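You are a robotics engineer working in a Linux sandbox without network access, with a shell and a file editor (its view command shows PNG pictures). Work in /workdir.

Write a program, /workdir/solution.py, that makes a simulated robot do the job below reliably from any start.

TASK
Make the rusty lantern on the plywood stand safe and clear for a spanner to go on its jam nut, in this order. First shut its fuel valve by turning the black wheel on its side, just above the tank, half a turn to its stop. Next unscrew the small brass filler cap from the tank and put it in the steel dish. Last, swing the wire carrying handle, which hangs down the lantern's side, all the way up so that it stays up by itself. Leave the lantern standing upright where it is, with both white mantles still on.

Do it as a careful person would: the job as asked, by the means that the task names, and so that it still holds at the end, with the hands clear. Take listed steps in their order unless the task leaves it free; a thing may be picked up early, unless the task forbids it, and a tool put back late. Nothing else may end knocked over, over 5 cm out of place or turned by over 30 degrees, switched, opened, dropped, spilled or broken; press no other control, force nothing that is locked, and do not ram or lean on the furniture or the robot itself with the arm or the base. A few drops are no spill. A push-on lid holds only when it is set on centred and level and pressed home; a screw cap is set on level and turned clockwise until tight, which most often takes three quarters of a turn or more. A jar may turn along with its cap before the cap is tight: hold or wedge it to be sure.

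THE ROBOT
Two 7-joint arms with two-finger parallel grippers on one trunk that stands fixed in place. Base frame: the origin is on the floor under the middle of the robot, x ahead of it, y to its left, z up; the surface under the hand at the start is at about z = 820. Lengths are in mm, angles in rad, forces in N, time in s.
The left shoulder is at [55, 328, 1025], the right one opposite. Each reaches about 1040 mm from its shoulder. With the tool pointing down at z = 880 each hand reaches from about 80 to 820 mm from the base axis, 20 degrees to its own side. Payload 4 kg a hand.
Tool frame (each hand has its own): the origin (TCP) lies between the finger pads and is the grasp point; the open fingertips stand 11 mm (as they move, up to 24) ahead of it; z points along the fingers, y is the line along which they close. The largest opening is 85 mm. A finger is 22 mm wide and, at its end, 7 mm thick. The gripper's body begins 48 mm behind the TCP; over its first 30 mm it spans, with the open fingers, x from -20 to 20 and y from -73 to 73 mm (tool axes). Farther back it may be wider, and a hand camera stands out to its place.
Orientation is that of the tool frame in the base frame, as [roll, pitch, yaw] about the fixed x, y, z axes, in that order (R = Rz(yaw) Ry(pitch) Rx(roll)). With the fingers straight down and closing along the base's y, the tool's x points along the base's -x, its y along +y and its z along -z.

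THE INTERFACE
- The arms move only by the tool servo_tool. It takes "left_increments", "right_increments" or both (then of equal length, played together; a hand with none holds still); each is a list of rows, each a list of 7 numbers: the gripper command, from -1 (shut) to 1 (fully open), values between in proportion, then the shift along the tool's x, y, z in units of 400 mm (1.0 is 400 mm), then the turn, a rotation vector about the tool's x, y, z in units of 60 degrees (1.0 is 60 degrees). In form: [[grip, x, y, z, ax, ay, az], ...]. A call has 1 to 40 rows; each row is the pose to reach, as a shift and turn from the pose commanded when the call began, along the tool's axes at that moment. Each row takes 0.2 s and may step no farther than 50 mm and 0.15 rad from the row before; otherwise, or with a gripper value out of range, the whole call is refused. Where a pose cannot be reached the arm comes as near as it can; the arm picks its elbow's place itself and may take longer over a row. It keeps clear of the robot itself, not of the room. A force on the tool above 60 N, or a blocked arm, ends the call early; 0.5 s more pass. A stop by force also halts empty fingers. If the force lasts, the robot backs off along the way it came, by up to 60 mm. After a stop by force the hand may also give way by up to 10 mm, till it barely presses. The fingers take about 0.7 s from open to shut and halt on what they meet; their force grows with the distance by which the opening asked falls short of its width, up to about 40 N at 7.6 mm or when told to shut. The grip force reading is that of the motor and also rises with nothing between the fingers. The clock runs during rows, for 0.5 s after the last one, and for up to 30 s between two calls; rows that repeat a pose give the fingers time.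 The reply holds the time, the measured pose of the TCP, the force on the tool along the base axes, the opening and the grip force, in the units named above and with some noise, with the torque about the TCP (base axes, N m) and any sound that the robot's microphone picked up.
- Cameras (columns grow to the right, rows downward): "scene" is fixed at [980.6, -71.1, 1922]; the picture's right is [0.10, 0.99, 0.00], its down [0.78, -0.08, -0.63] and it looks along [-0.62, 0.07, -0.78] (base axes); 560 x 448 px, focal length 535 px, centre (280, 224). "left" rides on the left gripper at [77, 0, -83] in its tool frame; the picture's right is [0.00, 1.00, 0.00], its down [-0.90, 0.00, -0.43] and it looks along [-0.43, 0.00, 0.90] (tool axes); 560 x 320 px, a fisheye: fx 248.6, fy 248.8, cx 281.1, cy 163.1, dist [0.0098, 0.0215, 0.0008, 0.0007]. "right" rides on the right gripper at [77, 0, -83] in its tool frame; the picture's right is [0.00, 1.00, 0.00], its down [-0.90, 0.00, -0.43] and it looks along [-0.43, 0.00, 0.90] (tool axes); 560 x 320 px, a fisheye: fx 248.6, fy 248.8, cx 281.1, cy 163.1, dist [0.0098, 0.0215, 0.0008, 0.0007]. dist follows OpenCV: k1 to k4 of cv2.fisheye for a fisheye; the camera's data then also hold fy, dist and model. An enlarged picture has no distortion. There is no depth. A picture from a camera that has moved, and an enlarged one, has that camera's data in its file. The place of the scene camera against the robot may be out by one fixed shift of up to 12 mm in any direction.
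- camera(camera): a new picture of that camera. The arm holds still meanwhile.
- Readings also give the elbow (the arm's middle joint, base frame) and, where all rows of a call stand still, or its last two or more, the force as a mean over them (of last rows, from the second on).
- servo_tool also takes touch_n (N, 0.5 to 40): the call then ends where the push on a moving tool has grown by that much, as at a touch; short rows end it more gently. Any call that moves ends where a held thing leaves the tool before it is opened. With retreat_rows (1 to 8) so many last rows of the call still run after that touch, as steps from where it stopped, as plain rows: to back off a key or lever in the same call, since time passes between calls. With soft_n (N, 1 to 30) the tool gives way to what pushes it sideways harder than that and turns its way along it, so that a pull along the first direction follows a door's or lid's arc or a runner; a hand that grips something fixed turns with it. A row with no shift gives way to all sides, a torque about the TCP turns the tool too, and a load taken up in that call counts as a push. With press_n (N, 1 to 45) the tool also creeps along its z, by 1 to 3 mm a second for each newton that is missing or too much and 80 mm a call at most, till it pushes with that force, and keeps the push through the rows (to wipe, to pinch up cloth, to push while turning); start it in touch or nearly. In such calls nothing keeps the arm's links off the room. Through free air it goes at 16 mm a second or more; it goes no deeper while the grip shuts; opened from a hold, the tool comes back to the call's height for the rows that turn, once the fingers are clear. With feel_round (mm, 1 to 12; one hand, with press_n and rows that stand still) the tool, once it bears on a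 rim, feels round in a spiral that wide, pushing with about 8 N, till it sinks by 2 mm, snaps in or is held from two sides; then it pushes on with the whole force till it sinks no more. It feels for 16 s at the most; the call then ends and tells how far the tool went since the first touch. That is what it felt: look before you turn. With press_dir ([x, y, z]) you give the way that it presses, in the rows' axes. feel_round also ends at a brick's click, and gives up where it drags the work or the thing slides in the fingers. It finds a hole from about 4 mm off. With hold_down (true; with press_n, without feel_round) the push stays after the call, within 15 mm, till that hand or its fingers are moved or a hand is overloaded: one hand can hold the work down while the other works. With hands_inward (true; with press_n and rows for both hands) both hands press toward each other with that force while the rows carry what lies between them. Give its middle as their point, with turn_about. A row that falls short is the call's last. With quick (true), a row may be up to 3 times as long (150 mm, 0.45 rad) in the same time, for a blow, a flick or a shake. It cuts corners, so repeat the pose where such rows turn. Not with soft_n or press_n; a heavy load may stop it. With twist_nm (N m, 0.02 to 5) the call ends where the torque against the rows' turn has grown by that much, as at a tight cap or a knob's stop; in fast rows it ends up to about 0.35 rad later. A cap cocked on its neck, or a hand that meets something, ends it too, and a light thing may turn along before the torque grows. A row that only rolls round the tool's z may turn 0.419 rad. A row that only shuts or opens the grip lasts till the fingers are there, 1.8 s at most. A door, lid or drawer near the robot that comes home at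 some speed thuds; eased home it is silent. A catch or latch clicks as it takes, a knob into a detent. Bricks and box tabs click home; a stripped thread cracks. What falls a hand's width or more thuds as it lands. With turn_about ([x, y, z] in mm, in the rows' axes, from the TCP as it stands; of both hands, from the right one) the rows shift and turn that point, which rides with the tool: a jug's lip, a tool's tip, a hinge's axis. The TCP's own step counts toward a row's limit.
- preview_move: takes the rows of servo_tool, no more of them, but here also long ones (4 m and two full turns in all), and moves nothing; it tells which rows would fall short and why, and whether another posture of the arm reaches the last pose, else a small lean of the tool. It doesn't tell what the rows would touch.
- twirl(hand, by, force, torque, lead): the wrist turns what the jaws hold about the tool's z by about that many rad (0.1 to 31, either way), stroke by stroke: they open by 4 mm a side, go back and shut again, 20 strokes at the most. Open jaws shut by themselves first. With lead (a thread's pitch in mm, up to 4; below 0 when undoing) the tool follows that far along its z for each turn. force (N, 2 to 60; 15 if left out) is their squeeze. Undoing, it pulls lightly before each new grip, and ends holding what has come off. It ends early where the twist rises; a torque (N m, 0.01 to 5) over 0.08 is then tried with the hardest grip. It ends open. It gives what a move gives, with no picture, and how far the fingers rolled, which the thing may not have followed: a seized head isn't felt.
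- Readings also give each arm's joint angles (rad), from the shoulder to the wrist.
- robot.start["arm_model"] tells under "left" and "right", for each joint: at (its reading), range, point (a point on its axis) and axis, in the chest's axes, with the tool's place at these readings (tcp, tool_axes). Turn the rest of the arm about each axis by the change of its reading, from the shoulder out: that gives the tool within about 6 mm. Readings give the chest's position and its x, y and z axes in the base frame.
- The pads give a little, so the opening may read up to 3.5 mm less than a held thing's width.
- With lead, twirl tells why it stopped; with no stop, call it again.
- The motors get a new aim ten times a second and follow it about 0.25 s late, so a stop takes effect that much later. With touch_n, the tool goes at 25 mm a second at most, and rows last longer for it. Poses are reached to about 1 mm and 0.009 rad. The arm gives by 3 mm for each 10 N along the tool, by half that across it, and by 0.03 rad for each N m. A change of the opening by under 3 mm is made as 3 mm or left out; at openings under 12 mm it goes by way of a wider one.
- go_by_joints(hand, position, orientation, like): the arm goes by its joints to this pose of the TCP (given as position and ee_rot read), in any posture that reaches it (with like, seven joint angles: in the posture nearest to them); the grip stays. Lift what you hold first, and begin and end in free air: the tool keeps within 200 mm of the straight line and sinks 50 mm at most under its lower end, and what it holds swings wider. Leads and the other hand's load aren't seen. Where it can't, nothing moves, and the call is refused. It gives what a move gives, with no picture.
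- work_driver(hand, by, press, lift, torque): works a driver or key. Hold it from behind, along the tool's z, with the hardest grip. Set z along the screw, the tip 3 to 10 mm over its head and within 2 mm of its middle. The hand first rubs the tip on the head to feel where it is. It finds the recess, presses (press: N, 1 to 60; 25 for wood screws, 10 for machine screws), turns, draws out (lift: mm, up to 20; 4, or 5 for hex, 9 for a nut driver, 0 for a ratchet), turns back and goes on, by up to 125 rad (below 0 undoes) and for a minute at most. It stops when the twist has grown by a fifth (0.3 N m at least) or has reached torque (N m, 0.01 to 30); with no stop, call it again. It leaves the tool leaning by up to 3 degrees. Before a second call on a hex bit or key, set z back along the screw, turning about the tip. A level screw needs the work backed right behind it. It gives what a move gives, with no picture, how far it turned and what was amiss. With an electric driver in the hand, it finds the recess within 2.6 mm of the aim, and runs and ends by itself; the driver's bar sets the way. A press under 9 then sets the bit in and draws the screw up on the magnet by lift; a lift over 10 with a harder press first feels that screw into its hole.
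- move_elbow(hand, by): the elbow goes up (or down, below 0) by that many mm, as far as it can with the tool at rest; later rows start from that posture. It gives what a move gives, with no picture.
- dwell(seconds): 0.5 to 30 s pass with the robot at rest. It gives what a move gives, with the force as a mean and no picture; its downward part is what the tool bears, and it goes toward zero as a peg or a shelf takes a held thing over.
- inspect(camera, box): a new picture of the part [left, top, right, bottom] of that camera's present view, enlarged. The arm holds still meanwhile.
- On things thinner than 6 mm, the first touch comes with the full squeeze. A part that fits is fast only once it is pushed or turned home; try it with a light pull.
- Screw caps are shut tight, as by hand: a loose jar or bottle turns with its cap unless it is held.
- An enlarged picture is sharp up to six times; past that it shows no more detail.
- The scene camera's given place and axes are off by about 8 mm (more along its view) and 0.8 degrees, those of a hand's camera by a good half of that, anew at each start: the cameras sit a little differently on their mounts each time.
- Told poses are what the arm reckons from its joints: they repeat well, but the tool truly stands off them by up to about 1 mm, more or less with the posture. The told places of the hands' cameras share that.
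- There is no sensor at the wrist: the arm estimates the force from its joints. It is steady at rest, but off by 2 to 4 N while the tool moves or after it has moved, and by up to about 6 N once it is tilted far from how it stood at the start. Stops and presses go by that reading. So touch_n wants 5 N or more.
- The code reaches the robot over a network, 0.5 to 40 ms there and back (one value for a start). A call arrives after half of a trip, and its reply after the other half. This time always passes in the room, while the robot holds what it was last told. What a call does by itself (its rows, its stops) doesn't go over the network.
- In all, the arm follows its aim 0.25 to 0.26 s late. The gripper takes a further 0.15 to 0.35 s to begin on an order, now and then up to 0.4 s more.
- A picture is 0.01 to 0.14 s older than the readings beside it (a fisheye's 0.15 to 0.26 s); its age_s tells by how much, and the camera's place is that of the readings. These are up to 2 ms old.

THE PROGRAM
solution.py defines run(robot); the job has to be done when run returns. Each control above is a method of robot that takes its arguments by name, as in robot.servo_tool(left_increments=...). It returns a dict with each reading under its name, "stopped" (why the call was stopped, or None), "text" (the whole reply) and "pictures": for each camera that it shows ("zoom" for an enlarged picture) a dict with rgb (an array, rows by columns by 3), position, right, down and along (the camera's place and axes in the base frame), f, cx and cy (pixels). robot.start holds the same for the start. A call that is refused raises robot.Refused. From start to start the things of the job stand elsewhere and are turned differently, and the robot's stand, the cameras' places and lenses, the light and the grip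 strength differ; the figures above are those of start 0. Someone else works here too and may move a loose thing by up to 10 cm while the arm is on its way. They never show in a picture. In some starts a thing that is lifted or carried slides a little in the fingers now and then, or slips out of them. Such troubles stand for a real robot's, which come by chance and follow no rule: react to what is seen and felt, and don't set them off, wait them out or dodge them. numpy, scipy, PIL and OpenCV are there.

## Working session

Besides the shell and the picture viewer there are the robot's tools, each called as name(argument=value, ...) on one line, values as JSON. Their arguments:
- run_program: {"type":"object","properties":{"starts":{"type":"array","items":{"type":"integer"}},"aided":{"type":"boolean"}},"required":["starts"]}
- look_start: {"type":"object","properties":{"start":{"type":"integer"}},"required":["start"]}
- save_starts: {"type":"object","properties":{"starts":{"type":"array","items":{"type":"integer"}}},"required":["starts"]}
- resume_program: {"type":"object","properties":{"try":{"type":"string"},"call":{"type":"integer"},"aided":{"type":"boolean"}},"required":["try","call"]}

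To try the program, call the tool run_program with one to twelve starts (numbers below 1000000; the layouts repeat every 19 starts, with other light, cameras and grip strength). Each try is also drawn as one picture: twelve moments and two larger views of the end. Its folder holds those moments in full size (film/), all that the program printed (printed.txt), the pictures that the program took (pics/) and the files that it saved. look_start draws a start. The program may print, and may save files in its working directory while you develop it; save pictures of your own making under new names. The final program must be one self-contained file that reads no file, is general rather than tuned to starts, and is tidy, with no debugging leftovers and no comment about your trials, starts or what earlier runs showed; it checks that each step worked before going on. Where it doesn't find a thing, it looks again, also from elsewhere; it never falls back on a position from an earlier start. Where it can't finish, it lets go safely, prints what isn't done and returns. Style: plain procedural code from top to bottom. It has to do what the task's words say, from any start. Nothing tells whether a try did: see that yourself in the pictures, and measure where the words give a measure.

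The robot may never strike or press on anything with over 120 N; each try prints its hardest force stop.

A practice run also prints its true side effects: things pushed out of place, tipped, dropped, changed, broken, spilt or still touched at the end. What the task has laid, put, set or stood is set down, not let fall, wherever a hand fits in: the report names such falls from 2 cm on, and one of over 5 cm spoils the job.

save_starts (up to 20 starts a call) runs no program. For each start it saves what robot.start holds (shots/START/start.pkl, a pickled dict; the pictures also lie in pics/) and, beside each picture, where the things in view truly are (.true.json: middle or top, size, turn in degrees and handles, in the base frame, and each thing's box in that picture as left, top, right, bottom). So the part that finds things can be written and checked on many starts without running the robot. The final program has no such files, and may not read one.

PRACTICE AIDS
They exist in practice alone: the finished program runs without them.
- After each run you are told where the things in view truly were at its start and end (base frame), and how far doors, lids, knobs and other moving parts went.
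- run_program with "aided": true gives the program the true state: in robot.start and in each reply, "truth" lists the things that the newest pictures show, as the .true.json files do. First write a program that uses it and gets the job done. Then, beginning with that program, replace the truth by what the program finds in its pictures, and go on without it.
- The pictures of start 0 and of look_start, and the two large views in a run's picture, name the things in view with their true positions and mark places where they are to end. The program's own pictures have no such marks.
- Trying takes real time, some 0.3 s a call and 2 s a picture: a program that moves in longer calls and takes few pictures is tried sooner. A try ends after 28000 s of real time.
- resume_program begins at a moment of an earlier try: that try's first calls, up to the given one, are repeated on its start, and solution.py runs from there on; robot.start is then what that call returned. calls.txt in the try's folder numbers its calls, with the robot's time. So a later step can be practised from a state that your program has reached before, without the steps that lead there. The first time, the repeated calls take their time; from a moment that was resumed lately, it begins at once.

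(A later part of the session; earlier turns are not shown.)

run_program(starts=[1,2,3,5], aided=true)

```text
start 1: the program ran to its end; ended at 300 s after 174 calls; force stops 0; side effects: none; picture: runs/018_start1/film.png
truly, at the start (base frame, mm): fuel valve wheel middle [704.0, 74.0, 989.0], turned to 180.0 degrees (shut 0.0, open 180.0); pressure lantern middle [690.0, 150.0, 1052.0], turned -90.0 degrees; parts dish top [406.0, -74.0, 834.0], turned -7.0 degrees; lantern bail middle [720.0, 108.0, 1003.0], turned to -0.0 degrees (shut 0.0, open 160.0); filler cap middle [613.0, 147.0, 968.0], turned -90.0 degrees; lantern mantle middle [701.0, 174.0, 1089.0], turned -90.0 degrees; looped generator tube middle [680.0, 146.0, 1069.0], turned -90.0 degrees; pump plunger middle [580.0, -250.0, 830.0], slid to 0.0 (shut 0.0, open 90.0); right mantle holder middle [701.0, 129.0, 1112.0], turned to -0.0 degrees (shut 0.0, open 8.0); lantern mantle middle [701.0, 131.0, 1088.0], turned -90.0 degrees; brass hand pump middle [580.0, -180.0, 830.0], turned 90.0 degrees; steel parts dish middle [406.0, -74.0, 841.0], turned -7.0 degrees; lighter trigger middle [624.0, -259.0, 829.0], slid to -0.0 (shut 0.0, open 9.0); wire brush middle [500.0, -570.0, 840.0], turned -82.0 degrees; long gas lighter middle [636.0, -283.0, 829.0], turned -90.0 degrees; hard foam pad middle [730.0, 372.0, 840.0], turned -90.0 degrees
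truly, at the end (base frame, mm): fuel valve wheel middle [707.0, 76.0, 989.0], turned to 0.2 degrees (shut 0.0, open 180.0); pressure lantern middle [691.0, 152.0, 1052.0], turned -89.0 degrees; parts dish top [406.0, -74.0, 834.0], turned -7.0 degrees; lantern bail middle [722.0, 110.0, 1003.0], turned to -0.0 degrees (shut 0.0, open 160.0); filler cap middle [400.0, -79.0, 843.0], turned 121.0 degrees; steel parts dish middle [406.0, -74.0, 841.0], turned -7.0 degrees; brass hand pump middle [580.0, -180.0, 830.0], turned 90.0 degrees; pump plunger middle [580.0, -250.0, 830.0], slid to 0.0 (shut 0.0, open 90.0); long gas lighter middle [636.0, -283.0, 829.0], turned -90.0 degrees; lighter trigger middle [624.0, -259.0, 829.0], slid to -0.0 (shut 0.0, open 9.0); plywood work stand middle [700.0, 131.0, 852.0], turned -84.0 degrees; looped generator tube middle [681.0, 147.0, 1069.0], turned -89.0 degrees; five-sixteenths spanner middle [770.0, 54.0, 887.0], turned 18.0 degrees; lantern mantle middle [703.0, 132.0, 1088.0], turned -89.0 degrees; lantern mantle middle [702.0, 176.0, 1089.0], turned -89.0 degrees
truly, parts that move: fuel valve wheel turns from 0 (shut) to 180 (open) degrees: 180 at the start, 0.2 to 180 on the way, 0.2 at the end; lantern bail turns from 0 (shut) to 160 (open) degrees: -0 at the start, -0 to -0 on the way, -0 at the end; pump plunger slides from 0 (shut) to 90 (open) mm: 0 at the start, 0 to 0 on the way, 0 at the end; right mantle holder turns from 0 (shut) to 8 (open) degrees: -0 at the start, -0 to -0 on the way, 0 at the end; lighter trigger slides from 0 (shut) to 9 (open) mm: -0 at the start, -0 to -0 on the way, -0 at the end; left mantle holder turns from 0 (shut) to 8 (open) degrees: 0 at the start, 0 to 0 on the way, 0 at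 the end; generator jam nut turns from 0 (shut) to 1440 (open) degrees: 0 at the start, 0 to 0 on the way, 0 at the end; cable tie tail turns from 0 (shut) to -80 (open) degrees: -0 at the start, -0 to -0 on the way, -0 at the end
3] 
42 see_lantern -> True [0.6, 0.6, 0.6, 0.39, 0.39] [700.3 149.6 885.2   0.6] m [10.9  0.6  0.3] 
52 see_lantern -> True [0.59, 0.59, 0.59, 0.31, 0.31] [700.5 150.7 885.    0.4] m [11.   0.3  0.8] 
   ! 73.8 servo_tool stopped in row 26 (right hand): the torque grew by the amount asked; the commanded pose is   [705.5  51.4 989.5] 25.9
74 turn_wheel -> (187.692908420131, True) op 25.9 F [0.7, 3.1, 1.3] T [0.26, -0.28, 0.33] p [705.5  51.4 989.5] cap [614.0, 145.0, 968.0] -89.0  | wheel [706.0, 74.0, 989.0] 0.2  | bail [722.0, 109.0, 1003.0] -0.0  | lantern [691.0, 150.0, 1052.0] -89.0 
99 see_lantern -> True [0.54, 0.54, 0.54, 0.29, 0.36] [701.4 150.3 885.    1. ] m [10.9  0.2  0.8] 
104 see_lantern -> True [0.46, 0.46, 0.46, 0.27, 0.32] [700.8 151.3 884.9   1.1] m [10.7  0.3  1. ] 
110 see_lantern -> True [0.48, 0.48, 0.49, 0.22, 0.25] [700.7 151.5 884.8   1. ] m [10.7  0.4  1. ] 
129 see_lantern -> True [0.48, 0.48, 0.48, 0.19, 0.17] [700.8 152.4 884.8   1. ] m [10.7  0.4  0.9] 
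221 cap_comes_off -> True (np.float32(0.721565), np.float32(0.17885837)) cap [615.0, 147.0, 977.0] 119.0  | wheel [707.0, 76.0, 989.0] 0.2  | bail [722.0, 110.0, 1003.0] -0.0  | lantern [691.0, 152.0, 1052.0] -89.0 
229 see_dish -> [406. -72. 820.] ([0.57, 0.17, 0.16], [0.74, 0.66, 0.24]) 
232 see_dish -> None ([0.35, 0.1, 0.08], [0.47, 0.51, 0.39]) 
237 see_dish -> [406. -72. 820.] ([0.62, 0.17, 0.17], [0.83, 0.72, 0.27]) 
240 see_dish -> None ([0.34, 0.1, 0.08], [0.48, 0.54, 0.4]) 
245 see_dish -> [406. -72. 820.] ([0.62, 0.17, 0.16], [0.74, 0.64, 0.23]) 
248 see_dish -> None ([0.35, 0.11, 0.09], [0.51, 0.56, 0.43]) 
253 see_dish -> [406. -72. 820.] ([0.63, 0.18, 0.17], [0.81, 0.7, 0.78]) 
256 see_dish -> None ([0.35, 0.11, 0.07], [0.46, 0.51, 0.39]) 
261 see_dish -> [406. -72. 820.] ([0.63, 0.17, 0.16], [0.8, 0.69, 0.79]) 
264 see_dish -> None ([0.35, 0.1, 0.08], [0.49, 0.55, 0.42]) 
269 see_dish -> [406. -72. 820.] ([0.64, 0.18, 0.17], [0.83, 0.72, 0.8]) 
272 see_dish -> None ([0.35, 0.1, 0.09], [0.5, 0.55, 0.43]) 
   ! 295.4 servo_tool stopped in row 14 (right hand): the force on the tool changed by as much as was asked; the   [405.2 -72.5 860.3] 22.0
295 feel_down -> True op 22.0 F [0.5, 1.2, -0.3] T [-0.21, 0.04, 0.17] p [405.2 -72.5 860.3] cap [407.0, -72.0, 848.0] 126.0 45 | wheel [707.0, 76.0, 989.0] 0.2  | bail [722.0, 110.0, 1003.0] -0.0  | lantern [691.0, 152.0, 1052.0] -89.0 
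Not done: put the cap in the dish, raise the handle (the cap did not get into the dish).

start 2: the program ran to its end; ended at 313 s after 188 calls; force stops 0; side effects: none; picture: runs/018_start2/film.png
truly, at the start (base frame, mm): fuel valve wheel middle [654.0, 74.0, 989.0], turned to 180.0 degrees (shut 0.0, open 180.0); pressure lantern middle [640.0, 150.0, 1052.0], turned -90.0 degrees; parts dish top [332.0, -119.0, 834.0], turned 35.0 degrees; lantern bail middle [670.0, 108.0, 1003.0], turned to -0.0 degrees (shut 0.0, open 160.0); filler cap middle [563.0, 147.0, 968.0], turned -90.0 degrees; lantern mantle middle [651.0, 174.0, 1089.0], turned -90.0 degrees; looped generator tube middle [630.0, 146.0, 1069.0], turned -90.0 degrees; right mantle holder middle [651.0, 129.0, 1112.0], turned to -0.0 degrees (shut 0.0, open 8.0); generator jam nut middle [642.0, 144.0, 1023.0], turned to 0.0 degrees (shut 0.0, open 1440.0); lantern mantle middle [651.0, 131.0, 1088.0], turned -90.0 degrees; pump plunger middle [530.0, -250.0, 830.0], slid to 0.0 (shut 0.0, open 90.0); lighter trigger middle [574.0, -259.0, 829.0], slid to -0.0 (shut 0.0, open 9.0); steel parts dish middle [332.0, -119.0, 841.0], turned 35.0 degrees; brass hand pump middle [530.0, -180.0, 830.0], turned 90.0 degrees; long gas lighter middle [586.0, -283.0, 829.0], turned -90.0 degrees; wire brush middle [450.0, -570.0, 840.0], turned -82.0 degrees
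truly, at the end (base frame, mm): fuel valve wheel middle [660.0, 76.0, 989.0], turned to 0.0 degrees (shut 0.0, open 180.0); pressure lantern middle [644.0, 152.0, 1052.0], turned -89.0 degrees; parts dish top [332.0, -119.0, 834.0], turned 35.0 degrees; lantern bail middle [675.0, 110.0, 1003.0], turned to -0.0 degrees (shut 0.0, open 160.0); filler cap middle [323.0, -127.0, 843.0], turned 133.0 degrees; steel parts dish middle [332.0, -119.0, 841.0], turned 35.0 degrees; brass hand pump middle [530.0, -180.0, 830.0], turned 90.0 degrees; pump plunger middle [530.0, -250.0, 830.0], slid to 0.0 (shut 0.0, open 90.0); lighter trigger middle [574.0, -259.0, 829.0], slid to -0.0 (shut 0.0, open 9.0); long gas lighter middle [586.0, -283.0, 829.0], turned -90.0 degrees; plywood work stand middle [650.0, 131.0, 852.0], turned -84.0 degrees; five-sixteenths spanner middle [720.0, 54.0, 887.0], turned 18.0 degrees; looped generator tube middle [634.0, 147.0, 1069.0], turned -89.0 degrees; lantern mantle middle [656.0, 133.0, 1088.0], turned -89.0 degrees
truly, parts that move: fuel valve wheel turns from 0 (shut) to 180 (open) degrees: 180 at the start, -0 to 180 on the way, 0 at the end; lantern bail turns from 0 (shut) to 160 (open) degrees: -0 at the start, -0 to -0 on the way, -0 at the end; right mantle holder turns from 0 (shut) to 8 (open) degrees: -0 at the start, -0 to -0 on the way, 0 at the end; generator jam nut turns from 0 (shut) to 1440 (open) degrees: 0 at the start, 0 to 0 on the way, 0 at the end; pump plunger slides from 0 (shut) to 90 (open) mm: 0 at the start, 0 to 0 on the way, 0 at the end; lighter trigger slides from 0 (shut) to 9 (open) mm: -0 at the start, -0 to -0 on the way, -0 at the end; left mantle holder turns from 0 (shut) to 8 (open) degrees: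 0 at the start, 0 to 0 on the way, 0 at the end; cable tie tail turns from 0 (shut) to -80 (open) degrees: -0 at the start, -0 to -0 on the way, -0 at the end
ail [670.0, 108.0, 1003.0] -0.0  | lantern [640.0, 150.0, 1052.0] -90.0 
67 see_lantern -> True [0.58, 0.58, 0.58, 0.33, 0.34] [651.4 149.5 885.8  -0.2] m [ 5.1 -2.   3.1] 
   ! 84.6 servo_tool stopped in row 22 (right hand): the torque grew by the amount asked; the commanded pose is   [656.4  50.4 989.5] 26.1
85 turn_wheel -> (160.7638132084088, True) op 26.1 F [2.6, 0.6, -0.2] T [0.26, 0.49, 0.64] p [656.4  50.4 989.5] cap [565.0, 148.0, 969.0] -91.0  | wheel [656.0, 73.0, 990.0] -0.0  | bail [672.0, 108.0, 1003.0] -0.0  | lantern [642.0, 150.0, 1052.0] -91.0 
107 see_lantern -> True [0.54, 0.54, 0.54, 0.35, 0.35] [652.  146.4 885.8  -0.6] m [ 5.  -1.9  3.5] 
113 see_lantern -> True [0.47, 0.47, 0.47, 0.25, 0.26] [652.4 147.9 885.7  -0.5] m [ 4.9 -1.9  3.5] 
119 see_lantern -> True [0.45, 0.45, 0.45, 0.24, 0.22] [652.8 148.4 885.5  -0.5] m [ 4.8 -1.9  3.8] 
138 see_lantern -> True [0.48, 0.48, 0.48, 0.19, 0.19] [654.1 149.9 885.5   0.2] m [ 4.8 -1.9  3.7] 
233 cap_comes_off -> True (np.float32(0.740903), np.float32(0.105833896)) cap [567.0, 147.0, 977.0] 127.0  | wheel [660.0, 76.0, 989.0] 0.0  | bail [675.0, 110.0, 1003.0] -0.0  | lantern [644.0, 152.0, 1052.0] -89.0 
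242 see_dish -> [ 334. -120.  820.] ([0.58, 0.22, 0.18], [0.83, 0.22, 0.78]) 
245 see_dish -> None ([0.29, 0.09, 0.08], [0.52, 0.43, 0.58]) 
250 see_dish -> [ 334. -120.  820.] ([0.62, 0.2, 0.19], [0.89, 0.25, 0.85]) 
253 see_dish -> None ([0.3, 0.1, 0.08], [0.51, 0.45, 0.57]) 
258 see_dish -> [ 334. -120.  820.] ([0.6, 0.21, 0.19], [0.8, 0.22, 0.76]) 
261 see_dish -> None ([0.3, 0.09, 0.09], [0.57, 0.49, 0.63]) 
266 see_dish -> [ 334. -120.  820.] ([0.6, 0.22, 0.19], [0.85, 0.23, 0.8]) 
269 see_dish -> None ([0.29, 0.09, 0.08], [0.51, 0.44, 0.57]) 
274 see_dish -> [ 330. -120.  820.] ([0.61, 0.22, 0.17], [0.86, 0.24, 0.24]) 
277 see_dish -> None ([0.3, 0.11, 0.05], [0.49, 0.54, 0.42]) 
282 see_dish -> [ 330. -120.  820.] ([0.59, 0.21, 0.17], [0.87, 0.25, 0.25]) 
286 see_dish -> None ([0.31, 0.1, 0.08], [0.51, 0.45, 0.55]) 
   ! 308.1 servo_tool stopped in row 12 (right hand): the force on the tool changed by as much as was asked; the   [ 329.1 -119.8  860.7] 21.9
308 feel_down -> True op 21.9 F [0.7, -0.3, 1.8] T [0.12, 0.51, -0.01] p [ 329.1 -119.8  860.7] cap [330.0, -119.0, 848.0] 131.0 45 | wheel [660.0, 76.0, 989.0] 0.0  | bail [675.0, 110.0, 1003.0] -0.0  | lantern [644.0, 152.0, 1052.0] -89.0 
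Not done: put the cap in the dish, raise the handle (the cap did not get into the dish).

start 3: the program ran to its end; ended at 351 s after 212 calls; force stops 0; side effects: none; picture: runs/018_start3/film.png
truly, at the start (base frame, mm): fuel valve wheel middle [654.0, 74.0, 989.0], turned to 180.0 degrees (shut 0.0, open 180.0); pressure lantern middle [640.0, 150.0, 1052.0], turned -90.0 degrees; parts dish top [337.0, -265.0, 834.0], turned 93.0 degrees; lantern bail middle [670.0, 108.0, 1003.0], turned to -0.0 degrees (shut 0.0, open 160.0); steel parts dish middle [337.0, -265.0, 841.0], turned 93.0 degrees; filler cap middle [563.0, 147.0, 968.0], turned -90.0 degrees; lantern mantle middle [651.0, 174.0, 1089.0], turned -90.0 degrees; looped generator tube middle [630.0, 146.0, 1069.0], turned -90.0 degrees; right mantle holder middle [651.0, 129.0, 1112.0], turned to -0.0 degrees (shut 0.0, open 8.0); generator jam nut middle [642.0, 144.0, 1023.0], turned to 0.0 degrees (shut 0.0, open 1440.0); lantern mantle middle [651.0, 131.0, 1088.0], turned -90.0 degrees; pump plunger middle [530.0, -250.0, 830.0], slid to 0.0 (shut 0.0, open 90.0); lighter trigger middle [574.0, -259.0, 829.0], slid to -0.0 (shut 0.0, open 9.0); brass hand pump middle [530.0, -180.0, 830.0], turned 90.0 degrees; long gas lighter middle [586.0, -283.0, 829.0], turned -90.0 degrees; wire brush middle [450.0, -570.0, 840.0], turned -82.0 degrees
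truly, at the end (base frame, mm): fuel valve wheel middle [653.0, 75.0, 989.0], turned to 0.7 degrees (shut 0.0, open 180.0); pressure lantern middle [637.0, 151.0, 1052.0], turned -89.0 degrees; parts dish top [337.0, -265.0, 834.0], turned 93.0 degrees; lantern bail middle [668.0, 110.0, 1003.0], turned to -0.0 degrees (shut 0.0, open 160.0); filler cap middle [327.0, -275.0, 843.0], turned 125.0 degrees; steel parts dish middle [337.0, -265.0, 841.0], turned 93.0 degrees; pump plunger middle [530.0, -250.0, 830.0], slid to 0.0 (shut 0.0, open 90.0); brass hand pump middle [530.0, -180.0, 830.0], turned 90.0 degrees; lighter trigger middle [574.0, -259.0, 829.0], slid to -0.0 (shut 0.0, open 9.0); long gas lighter middle [586.0, -283.0, 829.0], turned -90.0 degrees; wire brush middle [450.0, -570.0, 840.0], turned -82.0 degrees
truly, parts that move: fuel valve wheel turns from 0 (shut) to 180 (open) degrees: 180 at the start, -0 to 180 on the way, 0.7 at the end; lantern bail turns from 0 (shut) to 160 (open) degrees: -0 at the start, -0 to -0 on the way, -0 at the end; right mantle holder turns from 0 (shut) to 8 (open) degrees: -0 at the start, -0 to -0 on the way, 0 at the end; generator jam nut turns from 0 (shut) to 1440 (open) degrees: 0 at the start, 0 to 0 on the way, 0 at the end; pump plunger slides from 0 (shut) to 90 (open) mm: 0 at the start, 0 to 0 on the way, 0 at the end; lighter trigger slides from 0 (shut) to 9 (open) mm: -0 at the start, -0 to -0 on the way, -0 at the end; left mantle holder turns from 0 (shut) to 8 (open) degrees: 0 at the start, 0 to 0 on the way, 0 at the end; cable tie tail turns from 0 (shut) to -80 (open) degrees: -0 at the start, -0 to -0 on the way, -0 at the end
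.0, 107.0, 1003.0] -0.0  | lantern [638.0, 149.0, 1052.0] -91.0 
111 see_lantern -> True [0.58, 0.58, 0.58, 0.32, 0.32] [646.6 148.7 885.5  -0.8] m [ 2.7  1.9 -1.4] 
   ! 124.5 servo_tool stopped in row 23 (right hand): the torque grew by the amount asked; the commanded pose is   [648.8  49.9 990.6] 25.5
124 turn_wheel -> (23.90773691423918, True) op 25.5 F [-0.2, 0.2, 3.8] T [-0.51, -0.06, -0.27] p [648.8  49.9 990.6] cap [562.0, 148.0, 968.0] -91.0  | wheel [652.0, 74.0, 989.0] 0.7  | bail [668.0, 108.0, 1003.0] -0.0  | lantern [639.0, 150.0, 1052.0] -91.0 
147 see_lantern -> True [0.52, 0.52, 0.52, 0.27, 0.25] [646.3 147.1 885.4  -0.2] m [ 2.6  2.3 -2.1] 
152 see_lantern -> True [0.49, 0.49, 0.48, 0.26, 0.34] [646.9 148.  885.4  -0.4] m [ 2.5  2.2 -1.9] 
158 see_lantern -> True [0.49, 0.49, 0.49, 0.16, 0.2] [647.3 148.5 885.3  -0.5] m [ 2.5  2.1 -1.5] 
177 see_lantern -> True [0.47, 0.47, 0.47, 0.15, 0.2] [647.7 149.4 885.3   0.2] m [ 2.5  2.1 -1.5] 
271 cap_comes_off -> True (np.float32(0.7114677), np.float32(0.20480423)) cap [560.0, 146.0, 978.0] 125.0  | wheel [653.0, 75.0, 989.0] 0.7  | bail [668.0, 110.0, 1003.0] -0.0  | lantern [637.0, 151.0, 1052.0] -89.0 
280 see_dish -> [ 334. -268.  820.] ([0.56, 0.17, 0.16], [0.76, 0.24, 0.61]) 
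283 see_dish -> None ([0.33, 0.08, 0.08], [0.57, 0.46, 0.61]) 
288 see_dish -> [ 334. -268.  820.] ([0.52, 0.17, 0.17], [0.88, 0.72, 0.26]) 
292 see_dish -> None ([0.34, 0.08, 0.08], [0.55, 0.6, 0.45]) 
297 see_dish -> [ 334. -268.  820.] ([0.52, 0.17, 0.17], [0.88, 0.26, 0.73]) 
300 see_dish -> None ([0.33, 0.08, 0.08], [0.55, 0.6, 0.45]) 
305 see_dish -> [ 338. -268.  820.] ([0.48, 0.17, 0.16], [0.89, 0.73, 0.26]) 
308 see_dish -> None ([0.3, 0.09, 0.09], [0.56, 0.43, 0.61]) 
313 see_dish -> [ 334. -268.  820.] ([0.55, 0.18, 0.17], [0.86, 0.24, 0.71]) 
316 see_dish -> None ([0.33, 0.08, 0.07], [0.56, 0.61, 0.47]) 
321 see_dish -> [ 334. -268.  820.] ([0.53, 0.17, 0.17], [0.85, 0.7, 0.24]) 
324 see_dish -> None ([0.35, 0.09, 0.08], [0.53, 0.57, 0.41]) 
   ! 346.6 servo_tool stopped in row 12 (right hand): the force on the tool changed by as much as was asked; the   [ 334.9 -267.6  860. ] 22.0
347 feel_down -> True op 22.0 F [0.5, 2.0, 1.0] T [-0.11, 0.0, -0.08] p [ 334.9 -267.6  860. ] cap [336.0, -267.0, 848.0] 130.0 46 | wheel [653.0, 75.0, 989.0] 0.7  | bail [668.0, 110.0, 1003.0] -0.0  | lantern [637.0, 151.0, 1052.0] -89.0 
Not done: put the cap in the dish, raise the handle (the cap did not get into the dish).

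start 5: the program ran to its end; ended at 334 s after 200 calls; force stops 0; side effects: none; picture: runs/018_start5/film.png
truly, at the start (base frame, mm): fuel valve wheel middle [704.0, 74.0, 989.0], turned to 180.0 degrees (shut 0.0, open 180.0); pressure lantern middle [690.0, 150.0, 1052.0], turned -90.0 degrees; parts dish top [348.0, -373.0, 834.0], turned 94.0 degrees; lantern bail middle [720.0, 108.0, 1003.0], turned to -0.0 degrees (shut 0.0, open 160.0); steel parts dish middle [348.0, -373.0, 841.0], turned 94.0 degrees; filler cap middle [613.0, 147.0, 968.0], turned -90.0 degrees; left mantle holder middle [701.0, 172.0, 1112.0], turned to 0.0 degrees (shut 0.0, open 8.0); lantern mantle middle [701.0, 174.0, 1089.0], turned -90.0 degrees; looped generator tube middle [680.0, 146.0, 1069.0], turned -90.0 degrees; pump plunger middle [580.0, -250.0, 830.0], slid to 0.0 (shut 0.0, open 90.0); right mantle holder middle [701.0, 129.0, 1112.0], turned to -0.0 degrees (shut 0.0, open 8.0); lantern mantle middle [701.0, 131.0, 1088.0], turned -90.0 degrees; brass hand pump middle [580.0, -180.0, 830.0], turned 90.0 degrees; lighter trigger middle [624.0, -259.0, 829.0], slid to -0.0 (shut 0.0, open 9.0); wire brush middle [500.0, -570.0, 840.0], turned -82.0 degrees; long gas lighter middle [636.0, -283.0, 829.0], turned -90.0 degrees
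truly, at the end (base frame, mm): fuel valve wheel middle [706.0, 75.0, 989.0], turned to 0.4 degrees (shut 0.0, open 180.0); pressure lantern middle [688.0, 151.0, 1052.0], turned -87.0 degrees; parts dish top [348.0, -373.0, 834.0], turned 94.0 degrees; lantern bail middle [720.0, 110.0, 1003.0], turned to -0.0 degrees (shut 0.0, open 160.0); filler cap middle [341.0, -386.0, 843.0], turned 126.0 degrees; steel parts dish middle [348.0, -373.0, 841.0], turned 94.0 degrees; pump plunger middle [580.0, -250.0, 830.0], slid to 0.0 (shut 0.0, open 90.0); wire brush middle [500.0, -570.0, 840.0], turned -82.0 degrees; lighter trigger middle [624.0, -259.0, 829.0], slid to -0.0 (shut 0.0, open 9.0); brass hand pump middle [580.0, -180.0, 830.0], turned 90.0 degrees; long gas lighter middle [636.0, -283.0, 829.0], turned -90.0 degrees
truly, parts that move: fuel valve wheel turns from 0 (shut) to 180 (open) degrees: 180 at the start, 0.4 to 180 on the way, 0.4 at the end; lantern bail turns from 0 (shut) to 160 (open) degrees: -0 at the start, -0 to -0 on the way, -0 at the end; left mantle holder turns from 0 (shut) to 8 (open) degrees: 0 at the start, 0 to 0 on the way, 0 at the end; pump plunger slides from 0 (shut) to 90 (open) mm: 0 at the start, 0 to 0 on the way, 0 at the end; right mantle holder turns from 0 (shut) to 8 (open) degrees: -0 at the start, -0 to -0 on the way, 0 at the end; lighter trigger slides from 0 (shut) to 9 (open) mm: -0 at the start, -0 to -0 on the way, -0 at the end; generator jam nut turns from 0 (shut) to 1440 (open) degrees: 0 at the start, 0 to 0 on the way, 0 at the end; cable tie tail turns from 0 (shut) to -80 (open) degrees: -0 at the start, -0 to -0 on the way, -0 at the end
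ail [721.0, 108.0, 1003.0] -0.0  | lantern [691.0, 150.0, 1052.0] -90.0 
97 see_lantern -> True [0.58, 0.58, 0.58, 0.36, 0.35] [702.4 150.8 886.1  -0. ] m [-4.  -0.5  2.3] 
   ! 106.8 servo_tool stopped in row 6 (right hand): the torque grew by the amount asked; the commanded pose is    [706.2  52.1 989.7] 26.0
107 turn_wheel -> (4.312434439219373, True) op 26.0 F [2.2, 0.0, 1.0] T [0.16, 0.32, 0.14] p [706.2  52.1 989.7] cap [613.0, 149.0, 968.0] -91.0  | wheel [703.0, 75.0, 989.0] 0.5  | bail [720.0, 109.0, 1003.0] -0.0  | lantern [690.0, 151.0, 1052.0] -91.0 
129 see_lantern -> True [0.57, 0.57, 0.57, 0.3, 0.35] [701.7 148.5 886.1  -1. ] m [-4.  -0.6  2.6] 
134 see_lantern -> True [0.51, 0.51, 0.52, 0.27, 0.28] [701.8 149.7 886.   -1. ] m [-4.2 -0.5  2.5] 
140 see_lantern -> True [0.49, 0.49, 0.49, 0.26, 0.27] [701.8 149.8 885.9  -1. ] m [-4.2 -0.3  2.4] 
159 see_lantern -> True [0.48, 0.48, 0.48, 0.2, 0.21] [701.4 149.8 885.9   0.3] m [-4.2 -0.2  2.3] 
251 cap_comes_off -> True (np.float32(0.7113344), np.float32(0.05889179)) cap [612.0, 144.0, 977.0] 125.0  | wheel [706.0, 75.0, 989.0] 0.4  | bail [720.0, 110.0, 1003.0] -0.0  | lantern [688.0, 151.0, 1052.0] -87.0 
261 see_dish -> [ 350. -376.  820.] ([0.45, 0.14, 0.12], [0.71, 0.19, 0.27]) 
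264 see_dish -> None ([0.32, 0.09, 0.05], [0.56, 0.46, 0.58]) 
270 see_dish -> [ 350. -372.  820.] ([0.52, 0.18, 0.17], [0.91, 0.73, 0.8]) 
273 see_dish -> None ([0.32, 0.08, 0.05], [0.56, 0.5, 0.62]) 
278 see_dish -> [ 350. -372.  820.] ([0.53, 0.17, 0.17], [0.87, 0.7, 0.72]) 
281 see_dish -> None ([0.32, 0.09, 0.06], [0.57, 0.5, 0.62]) 
286 see_dish -> [ 350. -372.  820.] ([0.52, 0.17, 0.17], [0.9, 0.75, 0.73]) 
289 see_dish -> None ([0.32, 0.09, 0.07], [0.58, 0.53, 0.63]) 
294 see_dish -> [ 350. -376.  820.] ([0.53, 0.17, 0.16], [0.88, 0.75, 0.87]) 
298 see_dish -> None ([0.33, 0.09, 0.05], [0.6, 0.52, 0.63]) 
302 see_dish -> [ 350. -372.  820.] ([0.53, 0.17, 0.17], [0.92, 0.75, 0.81]) 
306 see_dish -> None ([0.32, 0.08, 0.06], [0.56, 0.5, 0.61]) 
   ! 329.1 servo_tool stopped in row 16 (right hand): the force on the tool changed by as much as was asked; the   [ 350.2 -376.2  858.6] 22.1
329 feel_down -> True op 22.1 F [1.8, 1.0, 1.8] T [-0.11, 0.29, 0.02] p [ 350.2 -376.2  858.6] cap [349.0, -377.0, 848.0] 130.0 45 | wheel [706.0, 75.0, 989.0] 0.4  | bail [720.0, 110.0, 1003.0] -0.0  | lantern [688.0, 151.0, 1052.0] -87.0 
Not done: put the cap in the dish, raise the handle (the cap did not get into the dish).
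```

```bash
cd /workdir && cat work/build.sh && wc -l src/*.py && cat src/a_head.py src/b_arm.py
```

```text
cd /workdir; cat src/a_head.py src/b_arm.py src/c_model.py src/d_see.py src/e_find.py src/f_task.py $1 > solution.py
   76 src/a_head.py
  163 src/b_arm.py
   79 src/c_model.py
   68 src/d_see.py
  223 src/e_find.py
  404 src/f_task.py
 1013 total
"""Shut the lantern's valve, put its filler cap in the dish and raise its handle.

The right hand does the work; the left one is parked out of its way. A wire-frame
model of the lantern is fitted to the pictures, which also shows how the hand's
camera really sits on its mount. Lengths are in mm, angles in degrees unless a
name says otherwise.
"""
import warnings

import cv2
import numpy as np
from scipy.interpolate import CubicSpline
from scipy.linalg import block_diag
from scipy.spatial.transform import Rotation

UP = np.array([0.0, 0.0, 1.0])
TABLE_Z = 820.0
CAMERA_PLACE = np.array([77.0, 0.0, -83.0])
FINGERTIP = 23.5
OPEN = 85.0

state = {}


class Trouble(Exception):
    """A step cannot be finished."""


# ---------------------------------------------------------------- geometry

def unit(v):
    v = np.asarray(v, float)
    return v / np.linalg.norm(v, axis=-1, keepdims=True)


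def heading(azimuth, dip=0.0):
    """The direction at this azimuth that points down by dip."""
    a, d = np.radians([azimuth, dip])
    return np.array([np.cos(a) * np.cos(d), np.sin(a) * np.cos(d), -np.sin(d)])


def azimuth_of(v):
    return float(np.degrees(np.arctan2(v[1], v[0])))


def wrapped(angle):
    return (angle + 180.0) % 360.0 - 180.0


def turn(axis, angle):
    return Rotation.from_rotvec(unit(axis) * np.radians(angle)).as_matrix()


def tool_axes(fingers, camera_side):
    """The tool's axes with z along fingers and x as near to camera_side as it goes."""
    z = unit(fingers)
    x = unit(np.asarray(camera_side, float) - z * np.dot(camera_side, z))
    return np.column_stack([x, np.cross(z, x), z])


def angle_between(R0, R1):
    return float(np.degrees(Rotation.from_matrix(R0.T @ R1).magnitude()))


def in_steps(start, way, step, sweep):
    """Poses from start through those of way, at most step and sweep apart."""
    poses, (p, R) = [], start
    for p1, R1 in way:
        spin = Rotation.from_matrix(R.T @ R1).as_rotvec()
        n = int(np.ceil(max(np.linalg.norm(p1 - p) / step, angle_between(R, R1) / sweep, 0.5)))
        for share in np.arange(1, n + 1) / n:
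            poses.append((p + (p1 - p) * share, R @ Rotation.from_rotvec(spin * share).as_matrix()))
        p, R = p1, R1
    return poses


# ---------------------------------------------------------------- the right arm's postures

def read_arm(start):
    """The right arm's joints and tool in the base frame."""
    model = start["arm_model"]["right"]
    axes, origin = np.array(start["chest axes"], float), np.array(start["chest position"], float)
    return {"at": np.array(model["at"]), "range": np.array(model["range"]),
            "point": np.array(model["point"]) @ axes + origin,
            "axis": unit(np.array(model["axis"]) @ axes),
            "tcp": np.array(model["tcp"]) @ axes + origin,
            "tool": Rotation.from_matrix((np.array(model["tool_axes"]) @ axes).T).as_matrix()}


def forward(Q):
    """Tool places, tool axes, joint places and joint axes of each posture in Q."""
    arm = state["arm"]
    R, shift = np.tile(np.eye(3), (len(Q), 1, 1)), np.zeros((len(Q), 3))
    places, axes = [], []
    for j, (point, axis) in enumerate(zip(arm["point"], arm["axis"])):
        places.append(R @ point + shift)
        axes.append(R @ axis)
        R = R @ Rotation.from_rotvec(np.outer(Q[:, j] - arm["at"][j], axis)).as_matrix()
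        shift = places[-1] - R @ point
    return R @ arm["tcp"] + shift, R @ arm["tool"], np.stack(places, 1), np.stack(axes, 1)


def settle(Q, pose, rounds):
    """Bring each posture to the pose by least joint motion; also tell which got there."""
    low, high = state["arm"]["range"].T
    for _ in range(rounds):
        p, R, places, axes = forward(Q)
        miss = np.hstack([(pose[0] - p) / 300, Rotation.from_matrix(pose[1] @ R.swapaxes(1, 2)).as_rotvec()])
        J = np.concatenate([np.cross(axes, p[:, None] - places) / 300, axes], 2)
        change = (J @ np.linalg.solve(J.swapaxes(1, 2) @ J + 1e-3 * np.eye(6), miss[..., None]))[..., 0]
        Q = np.clip(Q + change / np.maximum(1, np.abs(change).max(1, keepdims=True) / 0.4), low, high)
    return Q, np.linalg.norm(miss, axis=1) < 0.006


def clearance(Q, tool_too=False):
    """How far the arm's links stay from the table, the trunk and the lantern."""
    p, R, places, _ = forward(Q)
    elbow, wrist, flange = places[:, 3], places[:, 5], places[:, 6]
    points = [elbow + (wrist - elbow) * share for share in (0, 0.33, 0.67, 1)] + [flange]
    if tool_too:
        points += [p, p + R @ CAMERA_PLACE]
    points = np.stack(points, 1)
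    gap = np.minimum(points[..., 2] - TABLE_Z - 100, np.hypot(points[..., 0] - 30, points[..., 1]) - 130)
    foot = state["lantern"][:3]
    aside = np.linalg.norm(points[..., :2] - foot[:2], axis=2) - 135
    return np.minimum(gap, np.maximum(aside, points[..., 2] - foot[2] - 520)).min(1)


def ease(Q):
    """How far (rad) each posture is from joint stops, straight joints and obstacles."""
    low, high = state["arm"]["range"].T
    return np.min([np.minimum(Q - low, high - Q).min(1), np.abs(Q[:, 5]), np.abs(Q[:, 1]) + 0.15,
                   clearance(Q) / 100 + 0.1], axis=0)


def follow(Q, way):
    """The postures in which those of Q end along way, and their least ease on it."""
    least = np.full(len(Q), np.inf)
    for pose in in_steps(way[0], way, 25, 6):
        Q, there = settle(Q, pose, 4)
        least = np.minimum(least, np.where(there, ease(Q), -np.inf))
    return Q, least


def joints_now():
    return np.array([state["reply"]["right_joint angles"]])


def good_postures(way):
    """Postures at the first pose of way, each with its least ease on the rest, the best first."""
    low, high = state["arm"]["range"].T
    seeds = np.random.default_rng(0).uniform(low, high, (400, 7))
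    seeds[:, 1] = 0.7 * np.abs(seeds[:, 1])
    now = joints_now()
    Q, there = settle(np.vstack([now, seeds]), way[0], 40)
    Q = Q[there & (Q[:, 1] > 0)]
    if not len(Q):
        return []
    least = follow(Q, way)[1]
    swing = np.min([clearance(now + (Q - now) * share, True) for share in np.linspace(0.1, 0.9, 9)], axis=0)
    worth = np.minimum(least, 0.45) - 0.015 * np.abs(Q - now).sum(1) - np.maximum(0, 30 - swing) / 200
    return [(worth[k], Q[k]) for k in np.argsort(-worth)[:3] if least[k] > 0.05]


# ---------------------------------------------------------------- moving

def act(tool, **arguments):
    state["reply"] = getattr(state["robot"], tool)(**arguments)
    return state["reply"]


def here(hand="right"):
    reply = state["reply"]
    return (np.array(reply[hand + "_position"], float),
            Rotation.from_euler("xyz", reply[hand + "_ee_rot"]).as_matrix())


def shifted(pose, shift):
    return pose[0] + shift, pose[1]


def drawn_back(pose, distance):
    return shifted(pose, -distance * pose[1][:, 2])


def opening():
    return state["reply"]["right_opening"]


def attempt(way, step=40.0, sweep=7.0, hand="right", **options):
    """Move through these poses; tell why that ended early, or None."""
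    poses = in_steps(here(hand), way, step, sweep)
    command = state["jaws"] / 42.5 - 1.0 if hand == "right" else 1.0
    for first in range(0, len(poses), 40):
        (p0, R0), part = here(hand), poses[first:first + 40]
        rows = [[command, *(R0.T @ (p - p0) / 400).tolist(),
                 *(Rotation.from_matrix(R0.T @ R).as_rotvec() * 3 / np.pi).tolist()] for p, R in part]
        reply = act("servo_tool", **{hand + "_increments": rows}, **options)
        p, R = here(hand)
        if reply["stopped"]:
            return reply["stopped"]
        if np.linalg.norm(p - part[-1][0]) > 10 or angle_between(R, part[-1][1]) > 4:
            return "the arm fell short"
    return None


def move(way, **options):
    why = attempt(way, **options)
    if why:
        raise Trouble("a move ended early: " + why)


def move_exactly(way, **options):
    """Move, and then take out what the arm lags behind."""
    move(way, **options)
    if np.linalg.norm(here()[0] - way[-1][0]) > 0.5:
        move(way[-1:])


def set_jaws(width):
    """Bring the jaws to this opening; 0 shuts them on whatever lies between."""
    state["jaws"] = float(width)
    act("servo_tool", right_increments=[[width / 42.5 - 1.0] + [0.0] * 6] * 2)


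def change_posture(ways):
    """Go by the joints to the start of that one of the ways which the arm follows best."""
    choices = [(worth, posture, way) for way in ways for worth, posture in good_postures(way)]
    for _, posture, way in sorted(choices, key=lambda choice: -choice[0]):
        p, R = way[0]
        try:
            reply = act("go_by_joints", hand="right", position=p.tolist(), like=posture.tolist(),
                        orientation=Rotation.from_matrix(R).as_euler("xyz").tolist())
        except state["robot"].Refused:
            continue
        if reply["stopped"]:
            raise Trouble("a change of posture ended early: " + reply["stopped"])
        return way
    raise Trouble("the arm cannot reach")
```

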